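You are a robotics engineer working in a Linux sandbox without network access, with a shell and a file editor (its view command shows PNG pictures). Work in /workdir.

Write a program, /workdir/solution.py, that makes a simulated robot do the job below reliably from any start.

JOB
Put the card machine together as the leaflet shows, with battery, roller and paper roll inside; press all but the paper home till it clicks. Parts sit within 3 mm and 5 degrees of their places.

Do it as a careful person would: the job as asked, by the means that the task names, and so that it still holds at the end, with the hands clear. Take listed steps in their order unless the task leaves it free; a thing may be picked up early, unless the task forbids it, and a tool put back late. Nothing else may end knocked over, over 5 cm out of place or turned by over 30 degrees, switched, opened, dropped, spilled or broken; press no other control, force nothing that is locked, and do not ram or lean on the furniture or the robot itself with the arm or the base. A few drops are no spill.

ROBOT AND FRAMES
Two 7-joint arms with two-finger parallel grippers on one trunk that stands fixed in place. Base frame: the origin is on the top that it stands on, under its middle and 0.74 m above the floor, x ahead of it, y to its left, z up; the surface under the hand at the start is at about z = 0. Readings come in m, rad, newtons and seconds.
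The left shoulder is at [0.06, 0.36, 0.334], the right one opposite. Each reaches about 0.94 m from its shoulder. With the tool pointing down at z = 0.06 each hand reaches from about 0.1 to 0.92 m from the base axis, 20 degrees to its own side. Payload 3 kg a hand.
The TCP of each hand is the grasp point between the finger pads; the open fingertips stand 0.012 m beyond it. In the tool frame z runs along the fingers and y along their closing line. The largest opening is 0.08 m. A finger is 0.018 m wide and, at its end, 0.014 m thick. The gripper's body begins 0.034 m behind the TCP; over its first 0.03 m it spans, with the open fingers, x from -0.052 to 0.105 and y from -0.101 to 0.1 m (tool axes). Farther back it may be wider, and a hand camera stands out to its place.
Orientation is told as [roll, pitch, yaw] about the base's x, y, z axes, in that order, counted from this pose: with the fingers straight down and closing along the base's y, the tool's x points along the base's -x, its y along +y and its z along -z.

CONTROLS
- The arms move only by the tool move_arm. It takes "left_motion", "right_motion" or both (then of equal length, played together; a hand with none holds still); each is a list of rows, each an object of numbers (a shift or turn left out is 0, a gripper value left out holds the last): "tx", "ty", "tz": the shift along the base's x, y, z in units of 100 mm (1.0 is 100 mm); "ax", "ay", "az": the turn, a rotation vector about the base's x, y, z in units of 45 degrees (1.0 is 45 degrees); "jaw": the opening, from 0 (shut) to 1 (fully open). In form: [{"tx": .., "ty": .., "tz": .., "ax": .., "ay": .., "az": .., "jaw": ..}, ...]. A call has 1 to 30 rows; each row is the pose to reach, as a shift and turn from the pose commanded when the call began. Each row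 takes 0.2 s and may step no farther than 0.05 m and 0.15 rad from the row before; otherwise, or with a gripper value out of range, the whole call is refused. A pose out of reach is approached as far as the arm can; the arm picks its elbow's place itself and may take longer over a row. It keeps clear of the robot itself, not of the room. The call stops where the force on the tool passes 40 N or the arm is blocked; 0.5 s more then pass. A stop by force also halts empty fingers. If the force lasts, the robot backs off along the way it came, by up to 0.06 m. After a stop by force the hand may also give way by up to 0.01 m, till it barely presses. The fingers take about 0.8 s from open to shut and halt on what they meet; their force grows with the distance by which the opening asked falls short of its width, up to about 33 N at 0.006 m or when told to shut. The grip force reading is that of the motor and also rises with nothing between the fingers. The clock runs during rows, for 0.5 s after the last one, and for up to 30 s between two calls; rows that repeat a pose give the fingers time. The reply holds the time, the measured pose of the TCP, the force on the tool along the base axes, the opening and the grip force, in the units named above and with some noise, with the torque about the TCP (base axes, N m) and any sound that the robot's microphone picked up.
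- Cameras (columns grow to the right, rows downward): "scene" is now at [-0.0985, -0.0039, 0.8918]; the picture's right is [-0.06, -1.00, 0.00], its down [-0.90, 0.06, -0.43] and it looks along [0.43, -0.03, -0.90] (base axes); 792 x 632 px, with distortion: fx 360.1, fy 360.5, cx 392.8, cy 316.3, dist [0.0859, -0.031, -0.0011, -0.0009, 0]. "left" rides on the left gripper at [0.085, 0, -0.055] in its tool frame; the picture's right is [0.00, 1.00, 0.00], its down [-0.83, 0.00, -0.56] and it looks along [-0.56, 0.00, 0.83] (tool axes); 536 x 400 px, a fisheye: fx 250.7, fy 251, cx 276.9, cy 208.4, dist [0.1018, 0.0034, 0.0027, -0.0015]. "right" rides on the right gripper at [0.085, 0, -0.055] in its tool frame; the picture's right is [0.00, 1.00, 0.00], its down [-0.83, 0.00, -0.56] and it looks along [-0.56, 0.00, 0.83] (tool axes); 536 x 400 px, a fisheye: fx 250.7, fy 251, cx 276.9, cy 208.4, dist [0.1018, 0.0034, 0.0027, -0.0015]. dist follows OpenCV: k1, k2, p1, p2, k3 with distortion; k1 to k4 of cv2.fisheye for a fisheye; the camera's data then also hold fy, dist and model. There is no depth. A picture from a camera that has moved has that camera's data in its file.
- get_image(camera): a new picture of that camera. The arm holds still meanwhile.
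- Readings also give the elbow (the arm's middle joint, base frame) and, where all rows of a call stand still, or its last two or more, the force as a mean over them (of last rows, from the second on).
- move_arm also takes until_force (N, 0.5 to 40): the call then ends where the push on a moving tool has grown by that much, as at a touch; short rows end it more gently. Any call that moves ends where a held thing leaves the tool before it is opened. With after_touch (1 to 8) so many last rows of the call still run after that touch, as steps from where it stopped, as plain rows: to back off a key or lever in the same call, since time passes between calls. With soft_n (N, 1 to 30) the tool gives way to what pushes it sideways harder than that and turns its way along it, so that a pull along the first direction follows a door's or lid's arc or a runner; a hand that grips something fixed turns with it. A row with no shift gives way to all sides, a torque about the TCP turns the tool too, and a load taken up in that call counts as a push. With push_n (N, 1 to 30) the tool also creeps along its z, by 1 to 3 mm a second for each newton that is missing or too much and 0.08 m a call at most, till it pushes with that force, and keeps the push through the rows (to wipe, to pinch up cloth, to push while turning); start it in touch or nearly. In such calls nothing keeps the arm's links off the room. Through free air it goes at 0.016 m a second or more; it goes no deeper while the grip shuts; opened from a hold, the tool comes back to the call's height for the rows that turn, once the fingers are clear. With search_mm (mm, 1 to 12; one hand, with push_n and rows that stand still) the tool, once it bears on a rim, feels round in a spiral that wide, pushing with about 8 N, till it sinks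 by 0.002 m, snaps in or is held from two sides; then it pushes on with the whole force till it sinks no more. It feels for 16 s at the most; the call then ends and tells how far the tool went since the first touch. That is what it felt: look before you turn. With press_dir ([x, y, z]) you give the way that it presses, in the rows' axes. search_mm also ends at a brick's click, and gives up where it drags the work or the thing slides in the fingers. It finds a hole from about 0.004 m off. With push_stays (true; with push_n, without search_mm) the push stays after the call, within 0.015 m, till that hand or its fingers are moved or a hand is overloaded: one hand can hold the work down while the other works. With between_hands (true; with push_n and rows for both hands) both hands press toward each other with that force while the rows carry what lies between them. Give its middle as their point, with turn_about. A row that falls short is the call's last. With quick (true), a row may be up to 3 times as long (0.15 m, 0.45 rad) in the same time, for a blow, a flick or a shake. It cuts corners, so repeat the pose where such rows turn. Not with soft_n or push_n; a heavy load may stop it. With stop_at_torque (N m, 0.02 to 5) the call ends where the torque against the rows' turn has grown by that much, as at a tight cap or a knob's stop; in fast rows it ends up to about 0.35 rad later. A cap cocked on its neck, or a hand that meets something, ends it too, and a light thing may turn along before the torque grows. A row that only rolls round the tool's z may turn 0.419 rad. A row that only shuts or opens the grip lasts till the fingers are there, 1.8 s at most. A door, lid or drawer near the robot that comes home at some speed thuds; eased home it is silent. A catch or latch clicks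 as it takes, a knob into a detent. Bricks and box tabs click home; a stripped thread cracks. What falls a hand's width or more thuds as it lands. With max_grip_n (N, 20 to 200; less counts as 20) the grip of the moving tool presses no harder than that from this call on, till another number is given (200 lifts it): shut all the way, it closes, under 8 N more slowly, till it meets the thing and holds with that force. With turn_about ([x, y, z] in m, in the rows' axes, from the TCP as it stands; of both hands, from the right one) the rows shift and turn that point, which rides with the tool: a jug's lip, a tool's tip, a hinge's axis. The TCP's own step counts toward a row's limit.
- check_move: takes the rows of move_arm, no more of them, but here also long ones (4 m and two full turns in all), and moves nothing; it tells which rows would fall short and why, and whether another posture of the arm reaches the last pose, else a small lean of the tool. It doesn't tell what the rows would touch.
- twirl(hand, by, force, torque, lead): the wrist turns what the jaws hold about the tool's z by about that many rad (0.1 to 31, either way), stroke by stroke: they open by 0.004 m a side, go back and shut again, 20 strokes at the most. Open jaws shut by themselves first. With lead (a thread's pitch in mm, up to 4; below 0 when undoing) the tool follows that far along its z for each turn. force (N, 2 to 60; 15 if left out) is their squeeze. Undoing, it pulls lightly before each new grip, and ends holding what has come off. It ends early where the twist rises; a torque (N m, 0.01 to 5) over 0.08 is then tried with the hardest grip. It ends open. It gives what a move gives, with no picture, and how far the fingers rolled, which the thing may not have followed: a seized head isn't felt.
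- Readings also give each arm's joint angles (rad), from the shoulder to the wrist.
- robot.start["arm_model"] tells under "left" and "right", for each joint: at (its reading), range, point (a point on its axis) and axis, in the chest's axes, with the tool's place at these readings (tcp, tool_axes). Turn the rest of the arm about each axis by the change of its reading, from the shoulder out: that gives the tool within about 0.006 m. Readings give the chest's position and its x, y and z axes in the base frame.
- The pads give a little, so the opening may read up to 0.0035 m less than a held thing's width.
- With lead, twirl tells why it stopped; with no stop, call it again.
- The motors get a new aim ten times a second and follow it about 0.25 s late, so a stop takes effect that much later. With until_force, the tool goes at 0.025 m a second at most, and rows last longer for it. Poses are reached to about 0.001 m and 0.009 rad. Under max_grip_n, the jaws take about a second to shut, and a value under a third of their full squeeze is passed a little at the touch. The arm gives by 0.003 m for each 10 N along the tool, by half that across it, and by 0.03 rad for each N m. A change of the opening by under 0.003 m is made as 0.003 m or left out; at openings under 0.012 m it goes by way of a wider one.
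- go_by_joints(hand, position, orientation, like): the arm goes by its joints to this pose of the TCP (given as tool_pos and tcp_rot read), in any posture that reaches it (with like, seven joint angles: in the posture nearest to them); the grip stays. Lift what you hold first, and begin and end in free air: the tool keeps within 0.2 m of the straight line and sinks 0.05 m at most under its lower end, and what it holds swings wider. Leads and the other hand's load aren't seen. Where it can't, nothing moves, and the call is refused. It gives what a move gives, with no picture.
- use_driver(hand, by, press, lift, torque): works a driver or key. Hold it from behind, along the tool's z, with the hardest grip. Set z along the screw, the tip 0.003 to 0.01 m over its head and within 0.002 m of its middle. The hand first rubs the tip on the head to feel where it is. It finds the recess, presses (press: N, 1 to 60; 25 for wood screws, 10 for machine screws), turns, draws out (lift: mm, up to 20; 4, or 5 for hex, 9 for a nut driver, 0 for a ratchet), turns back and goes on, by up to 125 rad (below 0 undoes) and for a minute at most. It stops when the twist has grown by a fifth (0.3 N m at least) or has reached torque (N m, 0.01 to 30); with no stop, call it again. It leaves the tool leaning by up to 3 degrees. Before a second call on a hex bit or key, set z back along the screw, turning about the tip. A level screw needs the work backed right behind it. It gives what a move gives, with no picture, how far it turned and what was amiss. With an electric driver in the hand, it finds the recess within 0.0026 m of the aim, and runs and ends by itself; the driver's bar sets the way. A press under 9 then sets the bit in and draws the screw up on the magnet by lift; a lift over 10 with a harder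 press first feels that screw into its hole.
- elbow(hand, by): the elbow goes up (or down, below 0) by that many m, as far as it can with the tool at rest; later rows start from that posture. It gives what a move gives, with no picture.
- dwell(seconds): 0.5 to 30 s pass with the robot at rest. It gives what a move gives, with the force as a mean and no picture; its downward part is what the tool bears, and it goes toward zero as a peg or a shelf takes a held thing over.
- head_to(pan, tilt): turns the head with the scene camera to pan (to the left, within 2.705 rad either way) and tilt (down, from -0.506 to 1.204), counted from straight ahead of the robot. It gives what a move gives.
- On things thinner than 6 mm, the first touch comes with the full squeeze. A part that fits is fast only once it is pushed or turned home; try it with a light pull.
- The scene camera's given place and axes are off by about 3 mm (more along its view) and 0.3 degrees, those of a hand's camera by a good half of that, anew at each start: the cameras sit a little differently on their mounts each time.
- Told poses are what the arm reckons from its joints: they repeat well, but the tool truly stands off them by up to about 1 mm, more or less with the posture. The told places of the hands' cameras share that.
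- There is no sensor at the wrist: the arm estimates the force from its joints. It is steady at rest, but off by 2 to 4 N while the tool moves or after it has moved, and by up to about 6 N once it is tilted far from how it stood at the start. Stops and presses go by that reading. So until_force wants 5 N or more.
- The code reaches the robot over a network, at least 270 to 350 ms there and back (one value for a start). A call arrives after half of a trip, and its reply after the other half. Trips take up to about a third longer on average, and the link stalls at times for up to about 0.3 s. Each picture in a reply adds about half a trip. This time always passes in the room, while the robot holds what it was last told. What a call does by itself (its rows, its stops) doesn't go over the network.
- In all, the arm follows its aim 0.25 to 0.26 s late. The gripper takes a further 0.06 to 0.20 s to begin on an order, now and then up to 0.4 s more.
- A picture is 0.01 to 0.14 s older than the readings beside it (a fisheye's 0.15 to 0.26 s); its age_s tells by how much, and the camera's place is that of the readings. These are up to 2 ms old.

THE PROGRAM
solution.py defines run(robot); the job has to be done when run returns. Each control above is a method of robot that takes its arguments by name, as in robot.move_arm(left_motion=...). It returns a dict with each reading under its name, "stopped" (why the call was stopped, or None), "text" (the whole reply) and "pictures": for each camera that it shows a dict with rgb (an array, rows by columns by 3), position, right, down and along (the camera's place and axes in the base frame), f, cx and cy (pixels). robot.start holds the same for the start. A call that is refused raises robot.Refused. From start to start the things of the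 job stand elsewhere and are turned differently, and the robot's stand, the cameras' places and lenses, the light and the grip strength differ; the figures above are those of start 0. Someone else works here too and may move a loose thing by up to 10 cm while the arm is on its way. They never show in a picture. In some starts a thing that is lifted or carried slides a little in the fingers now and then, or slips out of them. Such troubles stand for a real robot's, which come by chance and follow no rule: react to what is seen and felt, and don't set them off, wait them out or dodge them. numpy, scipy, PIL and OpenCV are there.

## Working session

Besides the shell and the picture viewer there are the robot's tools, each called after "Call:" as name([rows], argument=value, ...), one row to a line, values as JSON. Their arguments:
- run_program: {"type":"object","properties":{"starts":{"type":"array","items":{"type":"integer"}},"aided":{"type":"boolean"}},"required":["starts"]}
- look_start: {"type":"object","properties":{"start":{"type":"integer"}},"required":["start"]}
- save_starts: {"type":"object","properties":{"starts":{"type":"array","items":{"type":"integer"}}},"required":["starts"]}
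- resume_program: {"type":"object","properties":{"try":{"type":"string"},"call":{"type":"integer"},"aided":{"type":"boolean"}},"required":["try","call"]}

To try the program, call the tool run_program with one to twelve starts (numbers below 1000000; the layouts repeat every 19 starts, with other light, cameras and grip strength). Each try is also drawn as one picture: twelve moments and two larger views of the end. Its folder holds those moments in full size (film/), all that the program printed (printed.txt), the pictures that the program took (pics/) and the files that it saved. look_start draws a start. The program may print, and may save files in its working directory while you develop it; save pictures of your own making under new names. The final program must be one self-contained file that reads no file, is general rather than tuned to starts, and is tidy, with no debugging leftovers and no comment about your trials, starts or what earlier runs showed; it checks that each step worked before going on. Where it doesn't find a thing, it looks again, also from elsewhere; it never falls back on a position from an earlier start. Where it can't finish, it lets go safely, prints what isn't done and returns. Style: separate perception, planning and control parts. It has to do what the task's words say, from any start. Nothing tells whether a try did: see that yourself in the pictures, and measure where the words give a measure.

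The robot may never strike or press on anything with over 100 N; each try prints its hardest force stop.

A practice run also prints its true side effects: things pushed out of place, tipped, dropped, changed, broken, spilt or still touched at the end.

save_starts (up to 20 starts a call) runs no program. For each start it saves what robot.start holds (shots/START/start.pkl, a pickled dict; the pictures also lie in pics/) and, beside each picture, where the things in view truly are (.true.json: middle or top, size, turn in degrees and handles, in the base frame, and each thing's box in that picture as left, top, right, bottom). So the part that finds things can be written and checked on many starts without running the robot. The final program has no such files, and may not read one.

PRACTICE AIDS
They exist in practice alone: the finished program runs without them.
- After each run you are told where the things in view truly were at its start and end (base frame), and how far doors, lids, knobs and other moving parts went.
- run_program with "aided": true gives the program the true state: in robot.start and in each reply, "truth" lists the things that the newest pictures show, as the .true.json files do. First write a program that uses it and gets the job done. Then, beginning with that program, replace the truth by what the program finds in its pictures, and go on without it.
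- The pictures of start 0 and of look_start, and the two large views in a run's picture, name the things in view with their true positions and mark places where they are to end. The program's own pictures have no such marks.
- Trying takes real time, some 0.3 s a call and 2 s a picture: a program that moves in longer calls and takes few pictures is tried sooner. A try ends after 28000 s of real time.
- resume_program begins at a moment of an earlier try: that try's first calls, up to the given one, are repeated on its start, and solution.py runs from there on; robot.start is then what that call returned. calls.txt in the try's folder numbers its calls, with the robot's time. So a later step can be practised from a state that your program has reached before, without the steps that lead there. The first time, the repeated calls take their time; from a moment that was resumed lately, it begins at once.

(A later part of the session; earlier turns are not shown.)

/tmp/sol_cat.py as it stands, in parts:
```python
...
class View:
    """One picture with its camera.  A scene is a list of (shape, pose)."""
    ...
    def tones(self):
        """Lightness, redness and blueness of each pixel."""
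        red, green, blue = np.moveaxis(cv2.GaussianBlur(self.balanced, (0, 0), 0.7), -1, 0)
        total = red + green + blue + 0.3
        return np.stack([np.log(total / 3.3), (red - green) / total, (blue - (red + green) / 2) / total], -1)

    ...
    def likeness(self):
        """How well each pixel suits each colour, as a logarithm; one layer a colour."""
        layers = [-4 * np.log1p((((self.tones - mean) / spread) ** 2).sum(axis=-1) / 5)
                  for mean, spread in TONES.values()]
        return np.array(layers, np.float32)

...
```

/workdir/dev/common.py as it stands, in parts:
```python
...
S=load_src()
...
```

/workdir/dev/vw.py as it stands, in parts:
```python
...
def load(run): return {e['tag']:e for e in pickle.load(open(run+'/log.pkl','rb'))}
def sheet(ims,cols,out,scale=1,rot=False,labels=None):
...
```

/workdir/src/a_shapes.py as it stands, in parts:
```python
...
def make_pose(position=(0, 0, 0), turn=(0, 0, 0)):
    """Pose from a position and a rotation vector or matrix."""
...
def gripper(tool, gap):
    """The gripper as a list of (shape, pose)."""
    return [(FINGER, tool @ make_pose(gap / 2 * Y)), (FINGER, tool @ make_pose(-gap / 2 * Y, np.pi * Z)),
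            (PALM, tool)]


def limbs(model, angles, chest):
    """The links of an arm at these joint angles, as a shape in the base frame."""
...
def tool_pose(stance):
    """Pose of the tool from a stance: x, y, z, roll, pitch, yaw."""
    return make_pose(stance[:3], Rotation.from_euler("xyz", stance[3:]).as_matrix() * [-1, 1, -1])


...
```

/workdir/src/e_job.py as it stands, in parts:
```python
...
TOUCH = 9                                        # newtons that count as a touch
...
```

Call:
run_program(starts=[1], aided=true)

```text
start 1: the program ran to its end; ended at 650 s after 299 calls; force stops 0; side effects: none; picture: runs/006_start1/film.png
truly, at the start (base frame, m): thermal paper roll middle [0.376, 0.18, 0.015], turned -158.0 degrees; card machine battery middle [0.438, -0.089, 0.006], turned 121.0 degrees; card machine keypad middle [0.255, 0.184, 0.011], turned -162.0 degrees; card machine screen middle [0.483, 0.214, 0.01], turned 135.0 degrees; printer roller middle [0.473, 0.064, 0.004], turned 112.0 degrees; printer cover middle [0.448, -0.21, 0.02], turned 178.0 degrees; privacy shield middle [0.208, -0.167, 0.022], turned 86.0 degrees; leaflet middle [0.655, 0.083, 0.133], turned -93.0 degrees; card machine body middle [0.321, 0.05, 0.017], turned -90.0 degrees
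truly, at the end (base frame, m): card machine keypad middle [0.266, 0.05, 0.027], turned -90.0 degrees; card machine screen middle [0.329, 0.05, 0.026], turned -90.0 degrees; printer cover middle [0.385, 0.05, 0.036], turned -90.0 degrees; privacy shield middle [0.27, 0.05, 0.038], turned -90.0 degrees
gain, or is held from two sides; the commanded pose is now the measured one {'the left tool went since the first touch': [-0.0002, 0.0005, -0.0143], 'stopped in row 6 (left hand)': 'it sank and bears again, or is held from two sides; the commanded pose is now the measured one'}
  #267 t581.4 left {'push_n': 22, 'search_mm': 3} [0.385, 0.0506, 0.0451] [0.0, 0.016, 3.14] F [0.8, 1.7, 1.4] gap 0.071 stopped in row 6 (left hand): it sank and bears again, or is held from two sides; the commanded pose is now the measured one {'the left tool went since the first touch': [-0.0002, 0.0, -0.0014], 'heard': 'snap', 'stopped in row 6 (left hand)': 'it sank and bears again, or is held from two sides; the commanded pose is now the measured one'}
      rel [-0.96 -0.67  0.08 -0.02  0.08 -0.22] mach [ 0.95  0.67 -0.08  0.02 -0.08  0.22]
  #270 seated [ 0.55  0.21  0.89  0.03 -0.14 -0.17] 1.0 ([0.385, 0.05, 0.036], 0.0, 0)
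The printer cover is in.
  #274 found pri:0.53@207,-165,177
  #275 grasp privacy shield left [ 201.18 -164.68   30.     -0.     -0.     -3.15] open 0.080 cost 0.3 legs 1 ([0.208, -0.167, 0.022], 176.0, 0)
  #278 found pri:0.59@209,-166,176
  #279 grasp privacy shield left [ 202.73 -165.94   30.02   -0.      0.     -4.13] open 0.080 cost 0.3 legs 1 ([0.208, -0.167, 0.022], 176.0, 0)
  #284 hold [   5.44   -0.01   -6.99    0.04   -0.07 -179.95] 1.0
  #288 hold [   5.25    0.18   -7.17    0.05   -0.25 -179.99] 1.0
      rel [-0.57  0.09 33.93  0.24 -0.35 -0.08] mach [ 1.13  0.09  0.48 -0.02 -0.13  0.22]
  #290 hold [  5.26   0.38  -7.32   0.06  -0.25 179.94] 0.98
      rel [-0.03 -0.12 23.77  0.25  0.1   0.12] mach [ 1.07 -0.    0.44 -0.02 -0.07  0.06]
  #291 t632.3 left {'until_force': 9} [0.2755, 0.0505, 0.0472] [-0.003, -0.005, 3.142] F [-0.6, 1.1, -0.8] gap 0.0673 stopped in row 8 (left hand): the force on the tool changed by as much as was asked; the commanded pose now lies on the row's line, as far along as th {'stopped in row 8 (left hand)': "the force on the tool changed by as much as was asked; the commanded pose now lies on the row's line, as far along as the tool got"}
  #292 t634.3 left {'push_n': 14} [0.2756, 0.05, 0.0459] [0.0, -0.004, -3.142] F [-0.2, 2.3, 13.2] gap 0.0673 None {'heard': 'snap'}
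      rel [-1.19 -0.02  0.1  -0.1   0.17 -0.17] mach [ 1.19  0.02 -0.09  0.1  -0.17  0.16]
  #296 seated [ 0.07 -0.08  0.09 -0.11 -0.71  0.03] 0.81 ([0.27, 0.05, 0.038], 0.0, 0)
The privacy shield is in.
The card machine is together.
cpu 88 calls 299
```

```bash
cd /workdir; wc -l src/*; cat > dev/pr.sh <<'EOF'
#!/bin/sh
sed -e "s/{\?'stopped in row[^}]*}//; s/stopped in row \([0-9]*\) ([a-z]* hand): the force on the tool changed.*as far along as th[a-z]*/TOUCH r\1/; s/; the commanded pose is now the measured one//; s/  */ /g" /workdir/runs/$1*/printed.txt | cut -c1-${2:-230}
EOF
chmod +x dev/pr.sh; dev/pr.sh 006
```

```text
  245 src/a_shapes.py
  344 src/b_view.py
  168 src/c_find.py
  263 src/d_plan.py
  414 src/e_job.py
   53 src/z_dev.py
 1487 total
 #0 found cov:0.57@444,-208,-92 key:0.39@254,184,-72 scr:0.59@481,213,-135 bat:0.80@435,-89,-150 pri:0.53@206,-165,177 pap:0.71@374,181,107 rol:0.41@470,64,16
 calib [321.33 50.59 -0. 0. 0. -0.01] [-1.59 -2.72 -5.98 -0.07 0.01 0.01]
 calib [321.09 50.07 -0. 0. 0. -0.21] [-0.22 0.5 -2.56 0.04 0.01 0.01]
 #26 found cov:0.69@445,-208,-92 key:0.41@255,185,-72 scr:0.62@482,213,-135 bat:0.74@436,-89,-150 pri:0.58@207,-165,177 pap:0.72@376,181,107 rol:0.43@471,64,16
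 #27 grasp battery right [436.31 -88.87 16.5 0. 0. 30.2 ] open 0.054 cost 0.5 legs 1 ([0.438, -0.089, 0.006], -149.0, 0)
 #29 found cov:0.66@448,-210,-92 bat:0.92@439,-89,-150
 #30 grasp battery right [438.63 -89.11 16.49 -0. 0. 30.31] open 0.054 cost 0.5 legs 1 ([0.438, -0.089, 0.006], -149.0, 0)
 #35 hold [ 0.44 0.23 -10.79 0. 0.03 179.98] 0.99
 #38 hold [ -0.04 0.3 -10.73 -0. -0.26 179.81] 1.0
 rel [ 0.11 0.21 27.51 0. -0.39 -0.21] mach [ 0.35 -0.39 0.06 -0. 0.01 -0.03]
 #40 hold [ -0.29 0.75 -10.76 -0.01 -0.23 179.81] 0.99
 rel [ 0.42 0.1 6.79 -0.02 0.15 0.16] mach [ 0.3 -0.62 -0.26 0.01 0.02 -0.04]
 #41 t102.4 right {'until_force': 9} [0.2656, 0.0507, 0.038] [0.0, -0.007, -3.141] F [0.2, -1.8, 0.6] gap 0.0351 stopped in row 3 (right hand): the force on the tool changed by as much as was asked; the commanded pose now lies on 
 #42 t104.3 right {'push_n': 14} [0.2656, 0.0511, 0.0378] [0.0, -0.005, 3.141] F [-0.7, -4.7, 14.0] gap 0.0351 None {}
 #43 t106.3 right {'push_n': 22} [0.2653, 0.0509, 0.037] [0.0, -0.004, 3.141] F [0.7, -8.4, 23.9] gap 0.0351 None {'heard': 'snap'}
 rel [-0.95 0.09 -0.09 0.03 -0.03 -0.01] mach [ 0.95 -0.09 0.09 -0.03 0.03 0.01]
 #47 seated [-0.62 0.5 -0.14 0.08 -0.95 0.02] 1.0 ([0.266, 0.051, 0.026], 0.0, 0)
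The battery is in.
 #51 found cov:0.58@445,-208,-92 key:0.39@255,185,-73 scr:0.63@482,213,-136 pri:0.53@207,-165,177 pap:0.74@376,181,106 rol:0.41@472,63,16
 #52 grasp keypad right [255.1 184.56 18.15 -0. -0. 107.45] open 0.078 cost 0.3 legs 1 ([0.255, 0.184, 0.011], -72.0, 0)
 #55 found key:0.34@254,184,-72 scr:0.55@483,213,-136 pap:0.56@376,180,-68
 #56 grasp keypad right [254.34 183.72 18.15 0. -0. 108.09] open 0.078 cost 0.3 legs 1 ([0.255, 0.184, 0.011], -72.0, 0)
 #61 hold [ -0.17 0.02 -7.55 -0.04 0.13 -179.91] 0.97
 #64 hold [ 0.12 0.41 -8.06 -0.08 0.05 -179.89] 0.97
 rel [-0.36 0.15 29.67 -0.4 -0.25 0.01] mach [ 0.68 -0.43 -0.22 -0.08 0.02 -0. ]
 #66 hold [ 0.06 0.47 -7.83 -0.12 0.02 -179.87] 0.96
 rel [ 0.12 0.33 19.52 0.14 0.21 0.02] mach [ 0.58 -0.56 -0.25 -0.03 0.04 0. ]
 #67 t157.8 right {'until_force': 9} [0.2662, 0.0501, 0.036] [-0.004, -0.004, 3.136] F [1.6, -3.0, -0.4] gap 0.0594 stopped in row 6 (right hand): the force on the tool changed by as much as was asked; the commanded pose now lies 
 #69 hold [ -0.24 0.38 -7.78 -0.17 -0.08 -179.88] 0.97
 rel [ 0.6 -0.02 27.59 0.09 0.15 -0.03] mach [ 0.72 -0.53 -0.17 -0.03 -0. 0.05]
 #71 hold [ -0.28 0.57 -7.89 -0.2 -0.01 -179.86] 0.96
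 rel [-0.41 -0.03 18.81 0.05 0.2 -0. ] mach [ 0.66 -0.7 0.01 -0.02 0.02 0.03]
 #73 t166.8 right {'push_n': 14} [0.2657, 0.0507, 0.0355] [0.002, 0.005, 3.138] F [1.0, -4.6, 13.4] gap 0.0594 None {}
 #74 t168.8 right {'push_n': 22} [0.2657, 0.0506, 0.0344] [-0.002, 0.005, 3.138] F [0.9, -9.4, 21.7] gap 0.0594 None {'heard': 'snap'}
 rel [-0.14 0.78 0.05 0.02 -0.02 -0.05] mach [ 0.14 -0.78 -0.05 -0.02 0.02 0.05]
 #78 seated [ 0.5 0.59 0.85 -0.02 -0.24 0.01] 0.88 ([0.265, 0.051, 0.027], 0.0, 0)
The keypad is in.
 #82 found cov:0.56@445,-208,-92 scr:0.64@482,213,-136 pri:0.54@207,-165,177 pap:0.69@375,181,106 rol:0.43@471,63,16
 #83 grasp screen left [482.32 212.94 16.1 0. 0. 44.48] open 0.078 cost 0.5 legs 1 ([0.483, 0.214, 0.01], -135.0, 0)
 #85 found scr:0.78@483,215,-135 pap:0.66@376,181,112 rol:0.64@474,64,22
 #86 grasp screen left [483.14 214.53 16.11 0. 0. 44.57] open 0.078 cost 0.5 legs 1 ([0.483, 0.214, 0.01], -135.0, 0)
 #91 hold [ -0.91 -0.04 -5.17 -0.05 -0.16 179.93] 0.98
 #95 hold [ -1.35 0.44 -5.12 -0.08 -0.65 179.91] 0.94
 rel [ 0.73 -0.88 34.07 -0.2 -0.45 0. ] mach [-0.43 -0.01 0.2 -0. -0.09 0.21]
 #97 hold [ -1.42 0.14 -5.02 -0.11 -0.61 179.87] 0.96
 rel [ 0.46 -0.16 22.53 0.01 0.08 -0.27] mach [-0.53 0.42 0.24 -0.12 -0.12 0.04]
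 #98 t222.8 left {'until_force': 9} [0.3268, 0.0505, 0.0335] [0.002, -0.01, -3.139] F [0.4, 0.8, -0.5] gap 0.0594 TOUCH r7 
 #100 hold [ -1.33 0.28 -4.91 -0.14 -0.62 179.8 ] 0.93
 rel [ 0.5 0.33 31.6 -0.14 0.06 -0.03] mach [-0.55 0.25 0.37 -0.01 -0.1 0.2 ]
 #102 hold [ -1.55 0.3 -5.06 -0.17 -0.64 179.84] 0.95
 rel [ 0.48 -0.01 23.27 -0.1 0.05 0.11] mach [-0.53 0.04 0.16 -0.07 -0.12 0.09]
 #103 t230.0 left {'until_force': 9} [0.3267, 0.0505, 0.0335] [0.0, -0.01, -3.139] F [0.0, 0.6, 0.3] gap 0.0594 TOUCH r8 
 #104 t236.4 left {'push_n': 14, 'search_mm': 3} [0.3284, 0.0511, 0.0333] [0.003, -0.01, -3.141] F [-1.5, 0.4, 2.2] gap 0.0594 stopped in row 6 (left hand): it sank and bears again, or is held from two sides {'the left tool went s
 #105 t242.2 left {'push_n': 22, 'search_mm': 3} [0.327, 0.0508, 0.0319] [-0.004, 0.0, -3.14] F [-0.3, 0.6, -0.9] gap 0.0594 stopped in row 6 (left hand): it sank and bears again, or is held from two sides {'the left tool went sin
 rel [ 0.38 -0.44 0.03 0.07 0.12 -0.14] mach [-0.38 0.44 -0.03 -0.07 -0.12 0.14]
 #108 seated [ 0.73 0.3 0.72 0.24 -0.68 0.11] 0.97 ([0.328, 0.05, 0.026], 0.0, 0)
The screen is in.
 #112 found cov:0.57@445,-208,-92 pri:0.54@207,-165,177 pap:0.70@375,181,106 rol:0.38@471,63,16
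 #113 grasp roller left [471.42 63.3 14.5 -0. 0. 16.17] open 0.076 cost 0.3 legs 1 ([0.473, 0.064, 0.004], -158.0, 0)
 #115 found pap:0.27@373,194,107 rol:0.68@474,65,23
 #116 grasp roller left [474.28 64.78 14.5 0. 0. 22.9 ] open 0.076 cost 0.3 legs 1 ([0.473, 0.064, 0.004], -158.0, 0)
 #121 hold [ 0.21 -0.17 -9.55 0. 0. -0.03] 0.95
 #124 hold [ 0.06 -0.07 -9.53 0.01 0. -0.11] 0.75
 rel [ 0.39 -0.27 27.57 0.17 0.05 -0.43] mach [-0.07 0.79 0.99 -0.05 0.07 0.24]
 #126 hold [ 0.06 -0.07 -9.53 0.01 0. -0.11] 0.41
 rel [-0. -0.37 10. 0.16 0.04 0.09] mach [ 0.04 0.92 1.16 -0.04 0.07 0.24]
 rel [-0.13 -0.78 -0.9 0.14 -0.04 -0.18] mach [ 0.12 0.78 0.89 -0.14 0.04 0.18]
 #130 seated [ 0.69 -0.11 0.12 0. 0. -0.01] 0.89 ([0.367, 0.05, 0.024], -180.0, 25)
 #133 t299.9 left {'push_n': 14} [0.3676, 0.0506, 0.0418] [-0.002, -0.002, 0.003] F [-1.1, 4.6, 15.1] gap 0.0 None {'heard': 'snap'}
 rel [-0.32 -0.76 -0.71 0.04 -0.01 -0.21] mach [ 0.32 0.76 0.71 -0.04 0.01 0.21]
 #137 seated [ 0.37 0.08 0.12 -0.07 0. 0.05] 0.87 ([0.366, 0.05, 0.025], -180.0, 25)
The roller is in.
 #140 found cov:0.53@445,-207,-92 pri:0.53@207,-165,177 pap:0.67@375,181,106
 #141 grasp paper roll left [375.35 180.73 20. 0. 0. -73.73] open 0.075 cost 0.3 legs 1 ([0.376, 0.18, 0.015], -68.0, 0)
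 #143 found pap:0.89@377,181,111
 #144 grasp paper roll left [377.37 180.89 20.01 -0. 0. -68.83] open 0.075 cost 0.3 legs 1 ([0.376, 0.18, 0.015], -68.0, 0)
 #149 hold [ -0.64 0.33 -4.34 0.01 0. -179.98] 0.97
 #152 hold [ -0.69 0.09 -4.27 0.01 0. -179.99] 0.94
 rel [ -0.32 -1.18 26.47 0.13 0.14 179.29] mach [0.44 0.78 1.16 0.01 0.03 0.25]
 #154 hold [ -0.63 -0.01 -4.46 0. 0. 179.96] 1.0
 rel [ 0.34 0.2 11.9 -0.32 0.15 -179.78] mach [0.44 0.64 1.34 0.08 0.04 0.23]
 rel [-0.44 -0.72 -0.93 0.07 0. -0.21] mach [ 0.43 0.72 0.93 -0.07 -0. 0.21]
 #158 seated [-0.87 -0.62 0.14 -0.01 0. 0.12] 1.0 ([0.392, 0.049, 0.035], 0.0, 5)
The paper roll is in.
 #161 found cov:0.54@445,-208,-92 pri:0.52@207,-165,177
 #162 grasp printer cover right [ 444.86 -207.51 30. 0. 0. 87.95] open 0.080 cost 0.3 legs 1 ([0.448, -0.21, 0.02], -92.0, 0)
 #164 found cov:0.21@449,-193,-92 pri:0.26@207,-166,175
 #167 perched [ 447.9 -206.05 26.18 0.23 20.1 -91.92] 0.34 ([0.448, -0.21, 0.02], -92.0, 0)
 #168 grasp printer cover right [ 448.52 -193.11 30. -0. 0. 88.04] open 0.080 cost 0.3 legs 1 ([0.448, -0.21, 0.02], -92.0, 0)
 #173 hold [ 10.46 0.2 -12.05 0. -28.25 180. ] 0.51
 #176 t383.4 right {'until_force': 9} [0.4598, -0.2143, 0.0479] [-0.002, -0.485, 1.54] F [0.8, -1.8, 0.3] gap 0.071 stopped in row 4 (right hand): the force on the tool changed by as much as was asked; the commanded pose now lies 
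 #182 found cov:0.56@456,-214,-91 pri:0.53@207,-165,177
 #183 grasp printer cover right [ 456.17 -213.95 30. 0. 0. 88.52] open 0.080 cost 0.3 legs 1 ([0.459, -0.216, 0.02], -92.0, 0)
 #185 found cov:0.41@459,-216,88
 #188 perched [ 458.99 -216.6 20.45 -0.25 -0.44 88.35] 0.66 ([0.459, -0.216, 0.02], -92.0, 0)
 #189 grasp printer cover right [ 458.94 -216.67 30.45 -0.25 -0.44 88.36] open 0.080 cost 0.3 legs 1 ([0.459, -0.216, 0.02], -92.0, 0)
 #194 hold [-0.23 0.6 -9.93 0.01 0.8 -0.1 ] 0.66
 #197 hold [-0.23 0.2 -9.97 0.06 0.3 -0.37] 0.58
 rel [ 0.81 -0.36 47.56 0.31 -0.51 -0.44] mach [-0.8 0.4 0.77 -0.07 0.01 0.12]
 #199 hold [-0.01 0.76 -9.91 0.06 0.25 -0.36] 0.65
 rel [-0.38 -0.39 37.05 0.31 0. 0.03] mach [-0.55 0.7 0.75 -0.07 -0.04 0.12]
 #201 hold [-0.46 0.38 -9.95 0.06 0.26 -0.21] 0.65
 rel [ 0.17 0.59 36.99 -0.03 -0.01 0.07] mach [-0.86 0.67 0.46 -0.09 -0.02 0.11]
 #202 t436.2 right {'until_force': 9} [0.384, 0.0501, 0.0481] [0.003, -0.005, 0.003] F [0.0, -1.5, 0.0] gap 0.071 stopped in row 12 (right hand): the force on the tool changed by as much as was asked; the commanded pose now lies o
 #203 t438.3 right {'push_n': 14} [0.3841, 0.0505, 0.0476] [0.0, -0.005, 0.002] F [-1.6, -5.5, 15.2] gap 0.071 None {}
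 #204 t440.3 right {'push_n': 22} [0.3843, 0.051, 0.0461] [0.0, -0.007, 0.004] F [-2.6, -5.8, 21.3] gap 0.071 None {}
 #205 t442.3 right {'push_n': 30} [0.3844, 0.0511, 0.0461] [0.002, -0.009, 0.004] F [-3.4, -7.9, 29.1] gap 0.071 None {}
 #208 hold [-0.45 0.22 -9.51 0.04 0.49 -0. ] 0.66
 rel [-0.06 1.3 43.6 0.3 0.2 0.32] mach [-0.54 0.45 0.78 -0.09 0.01 0.07]
 #210 hold [-0.35 0.32 -9.66 0.02 0.51 0.03] 0.65
 rel [ 0.21 0.34 37.28 0.27 -0.25 0.37] mach [-0.49 0.51 0.75 -0.08 -0.04 0.11]
 #212 t455.2 right {'push_n': 14} [0.3842, 0.0508, 0.0474] [-0.002, -0.011, -0.004] F [0.0, -3.8, 14.1] gap 0.071 None {}
 #213 t457.2 right {'push_n': 22} [0.3844, 0.0508, 0.046] [-0.003, -0.014, -0.002] F [-1.2, -4.2, 20.0] gap 0.071 None {}
 #214 t459.3 right {'push_n': 30} [0.3845, 0.0508, 0.0459] [-0.003, -0.014, -0.004] F [0.1, -6.5, 29.9] gap 0.071 None {}
 #217 hold [-0.5 0.7 -9.58 0.01 0.84 -0.12] 0.64
 rel [ 0.19 0.67 43.97 0.12 0.11 -0.11] mach [-0.5 0.23 0.44 0.01 0.04 -0.08]
 #219 hold [-0.37 0.54 -9.47 0.01 0.82 -0.15] 0.65
 rel [ 0.29 0.5 37.45 0.14 0.14 -0.14] mach [-0.54 0.22 0.47 -0.02 -0.01 -0.08]
 #221 hold [-0.19 0.57 -9.35 -0. 0.74 -0.13] 0.65
 rel [ 0.57 -0.07 36.75 -0.39 -0.33 -0.13] mach [-0.66 0.23 0.5 -0.01 -0.03 -0.08]
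 #223 t475.9 right {'push_n': 14} [0.3835, 0.0503, 0.0472] [0.0, -0.014, -0.005] F [-1.2, -4.1, 13.3] gap 0.071 None {}
 #224 t477.9 right {'push_n': 22} [0.384, 0.0503, 0.0455] [0.002, -0.014, -0.005] F [-1.7, -7.2, 23.4] gap 0.071 None {}
 #225 t480.0 right {'push_n': 30} [0.384, 0.0506, 0.0455] [0.002, -0.014, -0.004] F [-0.1, -9.4, 30.7] gap 0.071 None {}
The printer cover: it would not go home.
 #236 found cov:0.69@379,199,-180 pri:0.52@207,-165,177
 #237 grasp printer cover left [378.99 198.87 30. 0. 0. 0.02] open 0.080 cost 0.3 legs 1 ([0.38, 0.2, 0.02], -180.0, 0)
 #239 found cov:0.88@381,200,180
 #240 grasp printer cover left [381.2 200.38 30.03 0. 0. -0.25] open 0.080 cost 0.3 legs 1 ([0.38, 0.2, 0.02], -180.0, 0)
 #245 hold [ -0.18 0.01 -8.19 0.03 -0.09 -179.77] 0.95
 #249 hold [ -0.36 0.23 -8.33 0.03 -0.2 -179.77] 0.7
 rel [ 0.93 -0.76 47.75 0.2 0.04 -0.03] mach [-0.59 0.62 0.12 0. -0.01 0.15]
 #251 hold [ 0.45 0.13 -10.42 0.03 -5.68 -179.69] 0.73
 rel [-0.91 -0.44 35.23 0.2 -5.44 -0. ] mach [-0.67 0.71 0.25 0. -0.01 0.18]
 #253 hold [ 0.35 0.03 -10.5 0.03 -5.73 -179.71] 0.71
 rel [ 0.65 0.24 37.01 -0.23 -0.11 -0.2 ] mach [-1.03 0.66 0.08 0. -0. 0.01]
 #254 t544.2 left {'until_force': 9} [0.3852, 0.0508, 0.0621] [0.005, -0.099, 3.129] F [0.3, 0.8, -0.2] gap 0.071 TOUCH r8 
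 #256 hold [ -0.03 0.46 -8.09 0.04 0.34 -179.78] 0.83
 rel [ 0.75 0.51 61.82 -0.23 6.02 -0.53] mach [-0.61 0.37 0.22 0. -0.01 0.24]
 #258 hold [ 1.09 0.37 -11.65 0.04 -9.41 -179.78] 0.73
 rel [-2.12 0.27 33.74 -0.08 -9.69 0.25] mach [0. 0. 0. 0. 0. 0.]
 #260 hold [ 0.31 0.45 -9.46 0.02 -3.2 -179.61] 0.73
 rel [ 2.83 -0.85 38.41 0.48 6.09 0.34] mach [-1.25 0.54 0.19 0. -0.01 0.16]
 #262 hold [ 0.74 0.41 -10.23 0.02 -5.34 -179.62] 0.69
 rel [-1.34 0.25 36.56 0.15 -2.25 -0.39] mach [-0.65 0.24 0.07 0.01 -0. 0.25]
 #264 hold [ 1.04 0.39 -10.29 0.03 -5.58 -179.65] 0.68
 rel [ 0.47 -0.38 37.29 -0.06 -0.08 0.41] mach [-0.88 0.54 0.17 0. -0. 0.08]
 #265 t564.6 left {'until_force': 9} [0.3853, 0.0501, 0.0613] [0.002, -0.094, 3.14] F [0.4, 1.0, -1.2] gap 0.071 TOUCH r8 
 #266 t573.8 left {'push_n': 14, 'search_mm': 3} [0.3852, 0.0508, 0.0468] [-0.004, 0.026, -3.129] F [0.0, 1.0, 0.5] gap 0.071 stopped in row 6 (left hand): it sank and bears again, or is held from two sides {'the left tool went si
 #267 t581.4 left {'push_n': 22, 'search_mm': 3} [0.385, 0.0506, 0.0451] [0.0, 0.016, 3.14] F [0.8, 1.7, 1.4] gap 0.071 stopped in row 6 (left hand): it sank and bears again, or is held from two sides {'the left tool went since th
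 rel [-0.96 -0.67 0.08 -0.02 0.08 -0.22] mach [ 0.95 0.67 -0.08 0.02 -0.08 0.22]
 #270 seated [ 0.55 0.21 0.89 0.03 -0.14 -0.17] 1.0 ([0.385, 0.05, 0.036], 0.0, 0)
The printer cover is in.
 #274 found pri:0.53@207,-165,177
 #275 grasp privacy shield left [ 201.18 -164.68 30. -0. -0. -3.15] open 0.080 cost 0.3 legs 1 ([0.208, -0.167, 0.022], 176.0, 0)
 #278 found pri:0.59@209,-166,176
 #279 grasp privacy shield left [ 202.73 -165.94 30.02 -0. 0. -4.13] open 0.080 cost 0.3 legs 1 ([0.208, -0.167, 0.022], 176.0, 0)
 #284 hold [ 5.44 -0.01 -6.99 0.04 -0.07 -179.95] 1.0
 #288 hold [ 5.25 0.18 -7.17 0.05 -0.25 -179.99] 1.0
 rel [-0.57 0.09 33.93 0.24 -0.35 -0.08] mach [ 1.13 0.09 0.48 -0.02 -0.13 0.22]
 #290 hold [ 5.26 0.38 -7.32 0.06 -0.25 179.94] 0.98
 rel [-0.03 -0.12 23.77 0.25 0.1 0.12] mach [ 1.07 -0. 0.44 -0.02 -0.07 0.06]
 #291 t632.3 left {'until_force': 9} [0.2755, 0.0505, 0.0472] [-0.003, -0.005, 3.142] F [-0.6, 1.1, -0.8] gap 0.0673 TOUCH r8 
 #292 t634.3 left {'push_n': 14} [0.2756, 0.05, 0.0459] [0.0, -0.004, -3.142] F [-0.2, 2.3, 13.2] gap 0.0673 None {'heard': 'snap'}
 rel [-1.19 -0.02 0.1 -0.1 0.17 -0.17] mach [ 1.19 0.02 -0.09 0.1 -0.17 0.16]
 #296 seated [ 0.07 -0.08 0.09 -0.11 -0.71 0.03] 0.81 ([0.27, 0.05, 0.038], 0.0, 0)
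The privacy shield is in.
The card machine is together.
cpu 88 calls 299
```

View /workdir/runs/006_start1/film.png

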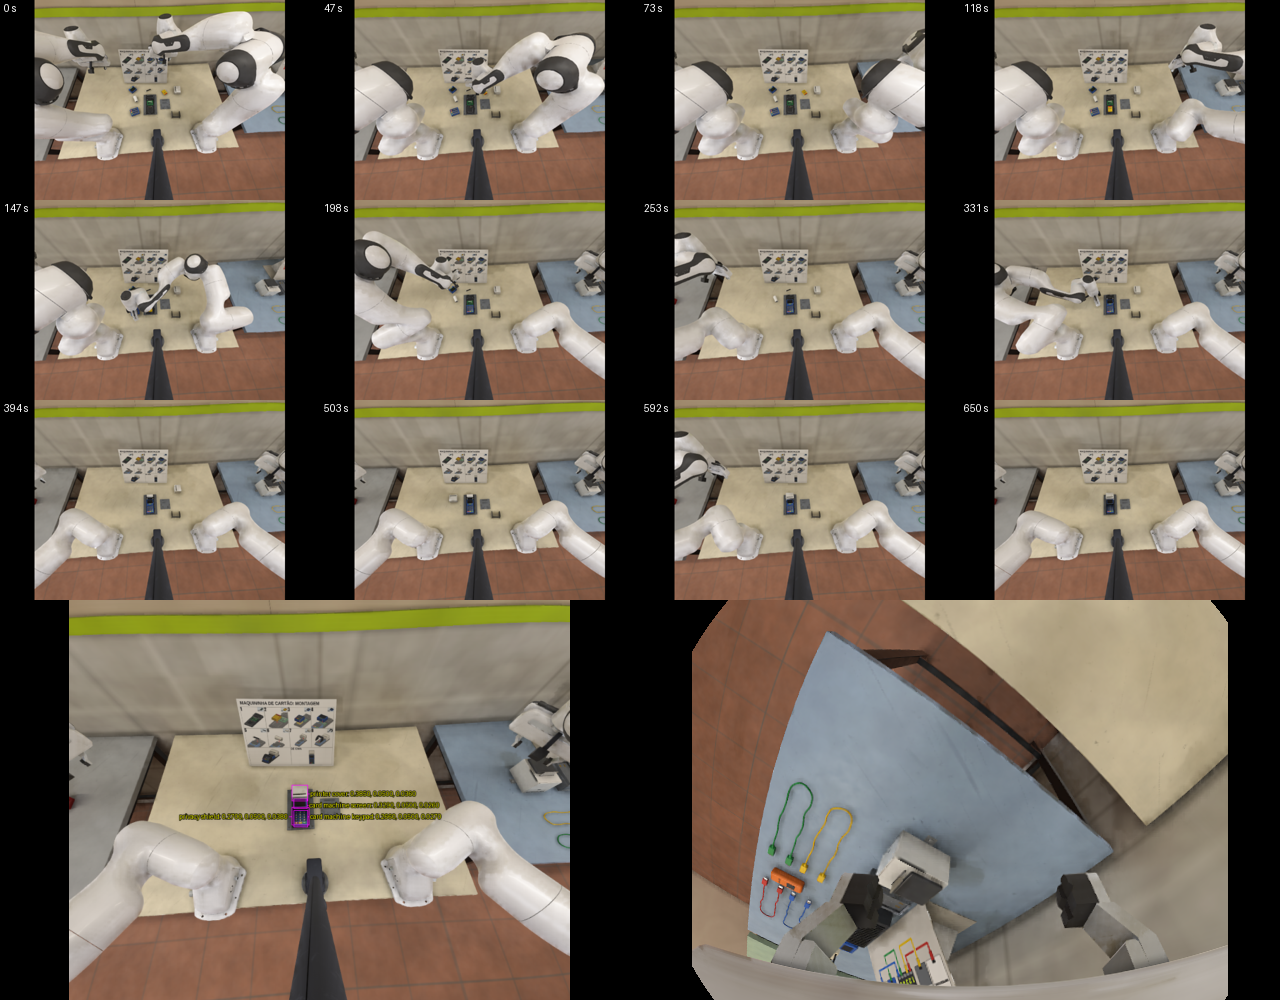

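```bash
cd /workdir/dev && cat >> common.py <<'EOF'
class Run:
    def __init__(s,r):
        s.dir=glob.glob(f'/workdir/runs/{r}*')[0]; s.log=pickle.load(open(s.dir+'/log.pkl','rb')); s.corr={}
        L=[l for l in open(s.dir+'/printed.txt') if l.startswith('  calib')]
        for h,l in zip(('left','right'),L):
            v=np.array(l.split('[')[2].split(']')[0].split(),float); s.corr[h]=S.make_pose(v[:3]/1e3,np.radians(v[3:]))
    def pics(s,cam=None): return [n for n,e in enumerate(s.log) if e[0]=='get_image' and (cam is None or (e[1]['camera']=='scene')==(cam=='scene'))]
    def state(s,n): return [e[2] for e in s.log[:n+1] if e[2] and 'left_tool_pos' in e[2]][-1]
    def pic(s,n):
        c=s.log[n][1].get('camera','scene'); p=dict(s.log[n][2]['pictures'][c]); p['rgb']=np.ascontiguousarray(cv2.imread(f'{s.dir}/pics/{n:03d}_{c}.png')[...,::-1]); return c,p
    def tool(s,n):
        c=s.log[n][1]['camera']; st=s.state(n); return S.tool_pose(np.r_[st[c+'_tool_pos'],st[c+'_tcp_rot']])
    def view(s,n):
        c,p=s.pic(n); st=s.state(n)
        if c=='scene': return S.View(p,hiding=[(S.limbs(s.log[0][2]['arm_model'][h],st[h+'_joint angles'],st['chest position']),np.eye(4)) for h in('left','right')])
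        return S.View(p,s.corr.get(c,np.eye(4)),S.gripper(s.tool(n),st[c+'_finger_gap']))
    def truth(s,n):
        T={}
        for e in s.log[:n+1]:
            for t in (e[2] or {}).get('truth') or []: T[t['name']]=t
        return T
PAL=np.array([[200,190,140],[255,255,255],[0,0,0],[120,120,130],[0,0,255],[255,220,0],[255,0,0],[0,150,0],[160,255,0],[180,220,255]],np.uint8)
np.set_printoptions(suppress=True,linewidth=200,precision=2)
def six(p): return np.r_[p[:3,3]*1000,np.degrees(S.Rotation.from_matrix(p[:3,:3]).as_euler('xyz'))]
EOF
cat > show.py <<'EOF'
from common import *
R=Run(sys.argv[1]); ims=[]; lab=[]; full=sys.argv[2]=='t'
for n in map(int,sys.argv[2+full:]):
    v=R.view(n); ims+=[R.pic(n)[1]['rgb']]; lab+=[n]
    if full: ims+=[PAL[v.likeness.argmax(0)],cv2.applyColorMap(np.clip(v.tones[...,2]*2500+100,0,255).astype(np.uint8),cv2.COLORMAP_JET)[...,::-1]]; lab+=['','']
vw.sheet(ims,3,'../v/a.png',scale=.8,labels=lab)
EOF
python show.py 006 t 164 185 194 251
```

```text
[ WARN:0@0.488] global loadsave.cpp:275 findDecoder imread_('/workdir/runs/006_start1/pics/164_right.png'): can't open/read file: check file path/integrity
Traceback (most recent call last):
  File "/workdir/dev/show.py", line 4, in <module>
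    v=R.view(n); ims+=[R.pic(n)[1]['rgb']]; lab+=[n]
  File "/workdir/dev/common.py", line 41, in view
    c,p=s.pic(n); st=s.state(n)
        ~~~~~^^^
  File "/workdir/dev/common.py", line 37, in pic
    c=s.log[n][1].get('camera','scene'); p=dict(s.log[n][2]['pictures'][c]); p['rgb']=np.ascontiguousarray(cv2.imread(f'{s.dir}/pics/{n:03d}_{c}.png')[...,::-1]); return c,p
                                                                                                           ~~~~~~~~~~~~~~~~~~~~~~~~~~~~~~~~~~~~~~~~~~~^^^^^^^^^^
TypeError: 'NoneType' object is not subscriptable
```

View /workdir/v/a.png

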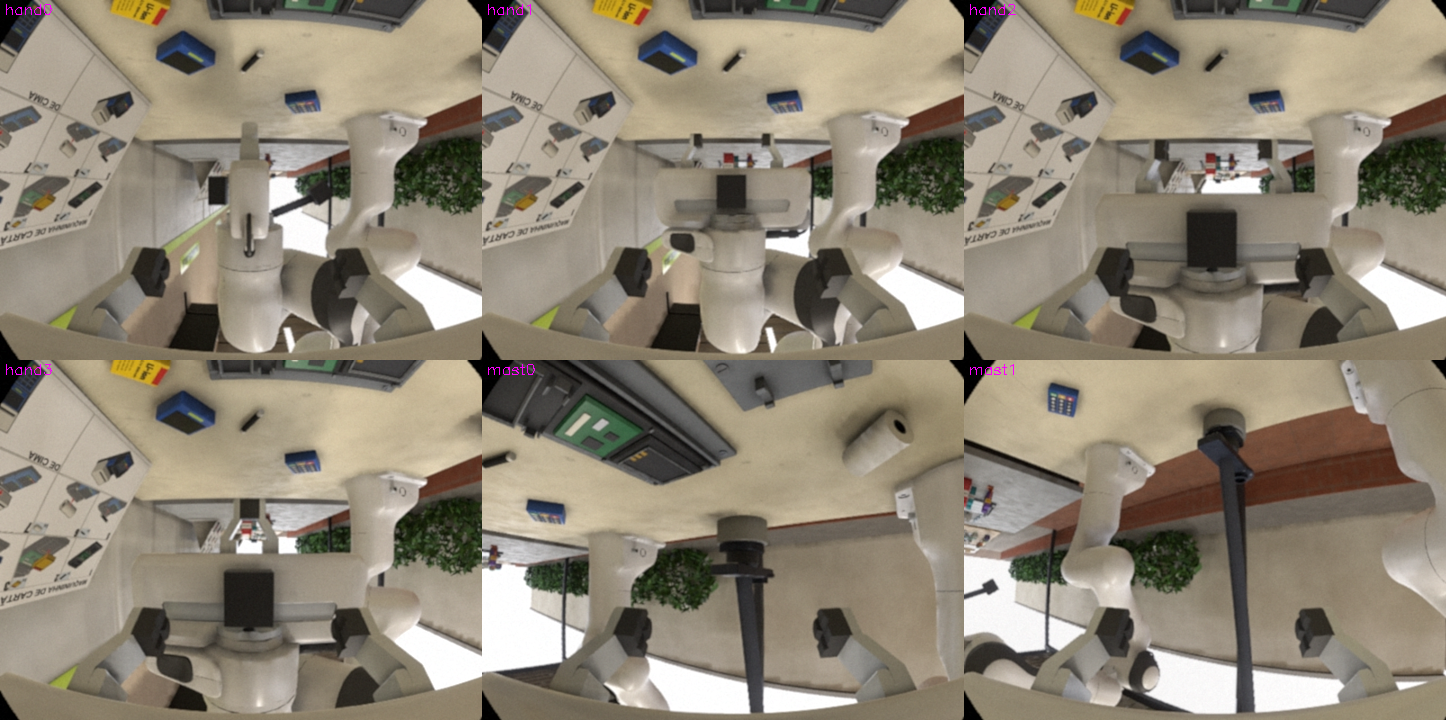

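```bash
cd /workdir/runs/006_start1; ls pics | grep png | tr '\n' ' '; head -30 calls.txt; cd ../../dev; python -c "
from common import *
print(Run('006').pics())"
```

```text
000_left.png 000_right.png 000_scene.png 010_left.png 015_left.png 024_right.png 029_right.png 034_scene.png 039_right.png 046_right.png 050_right.png 052_right.png 061_right.png 066_scene.png 071_right.png 079_right.png 082_right.png 085_right.png 088_right.png 090_right.png 099_right.png 104_scene.png 107_left.png 114_left.png 119_left.png 121_left.png 125_left.png 127_left.png 134_left.png 139_scene.png 142_left.png 149_left.png 152_left.png 155_left.png 159_left.png 167_left.png 170_scene.png 173_left.png 180_left.png 183_left.png 185_left.png 189_left.png 193_scene.png 196_right.png 199_right.png 206_right.png 216_scene.png 219_right.png 222_right.png 229_right.png 232_right.png 234_right.png 236_right.png 244_right.png 246_right.png 253_right.png 256_right.png 258_right.png 274_scene.png 277_left.png 283_left.png 288_left.png 290_left.png 292_left.png 295_left.png 297_left.png 299_left.png 301_left.png 304_left.png 310_left.png 315_scene.png 319_left.png 325_left.png 329_left.png 332_left.png 338_left.png 1 6.4 s move_arm
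2 9.7 s move_arm
3 11.0 s move_arm
4 16.6 s move_arm
5 16.9 s check_move
6 22.2 s move_arm
7 22.4 s get_image
8 23.3 s check_move
9 28.5 s move_arm
10 30.3 s move_arm
11 30.6 s get_image
12 32.5 s move_arm
13 37.8 s move_arm
14 41.0 s move_arm
15 41.3 s check_move
16 46.7 s move_arm
17 48.5 s move_arm
18 48.8 s get_image
19 49.6 s check_move
20 54.9 s move_arm
21 56.6 s move_arm
22 57.0 s get_image
23 58.9 s move_arm
24 64.0 s move_arm
25 67.3 s move_arm
26 67.6 s get_image
27 73.2 s check_move
28 78.4 s move_arm
29 78.7 s get_image
30 81.3 s check_move
[7, 11, 18, 22, 26, 29, 35, 38, 40, 47, 51, 55, 61, 64, 66, 69, 71, 78, 82, 85, 91, 95, 97, 100, 102, 108, 112, 115, 121, 124, 126, 130, 137, 140, 143, 149, 152, 154, 158, 161, 164, 167, 173, 182, 185, 188, 194, 197, 199, 201, 208, 210, 217, 219, 221, 236, 239, 245, 249, 251, 253, 256, 258, 260, 262, 264, 270, 274, 278, 284, 288, 290, 296]
```

```bash
cd /workdir/dev && python - <<'EOF'
s=open('common.py').read()
s=s.replace("cv2.imread(f'{s.dir}/pics/{n:03d}_{c}.png')","cv2.imread(s.file(n))").replace("    def state(s,n)","""    def file(s,n):
        if n==0: return s.dir+'/pics/000_scene.png'
        F=sorted((int(f.split('/')[-1].split('_')[0]),f) for f in glob.glob(s.dir+'/pics/*.png'))
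        return [f for k,f in F if k][s.pics().index(n)]
    def state(s,n)""")
open('common.py','w').write(s)
EOF
python show.py 006 t 164 185 194 251
```

```text
(no output)
```

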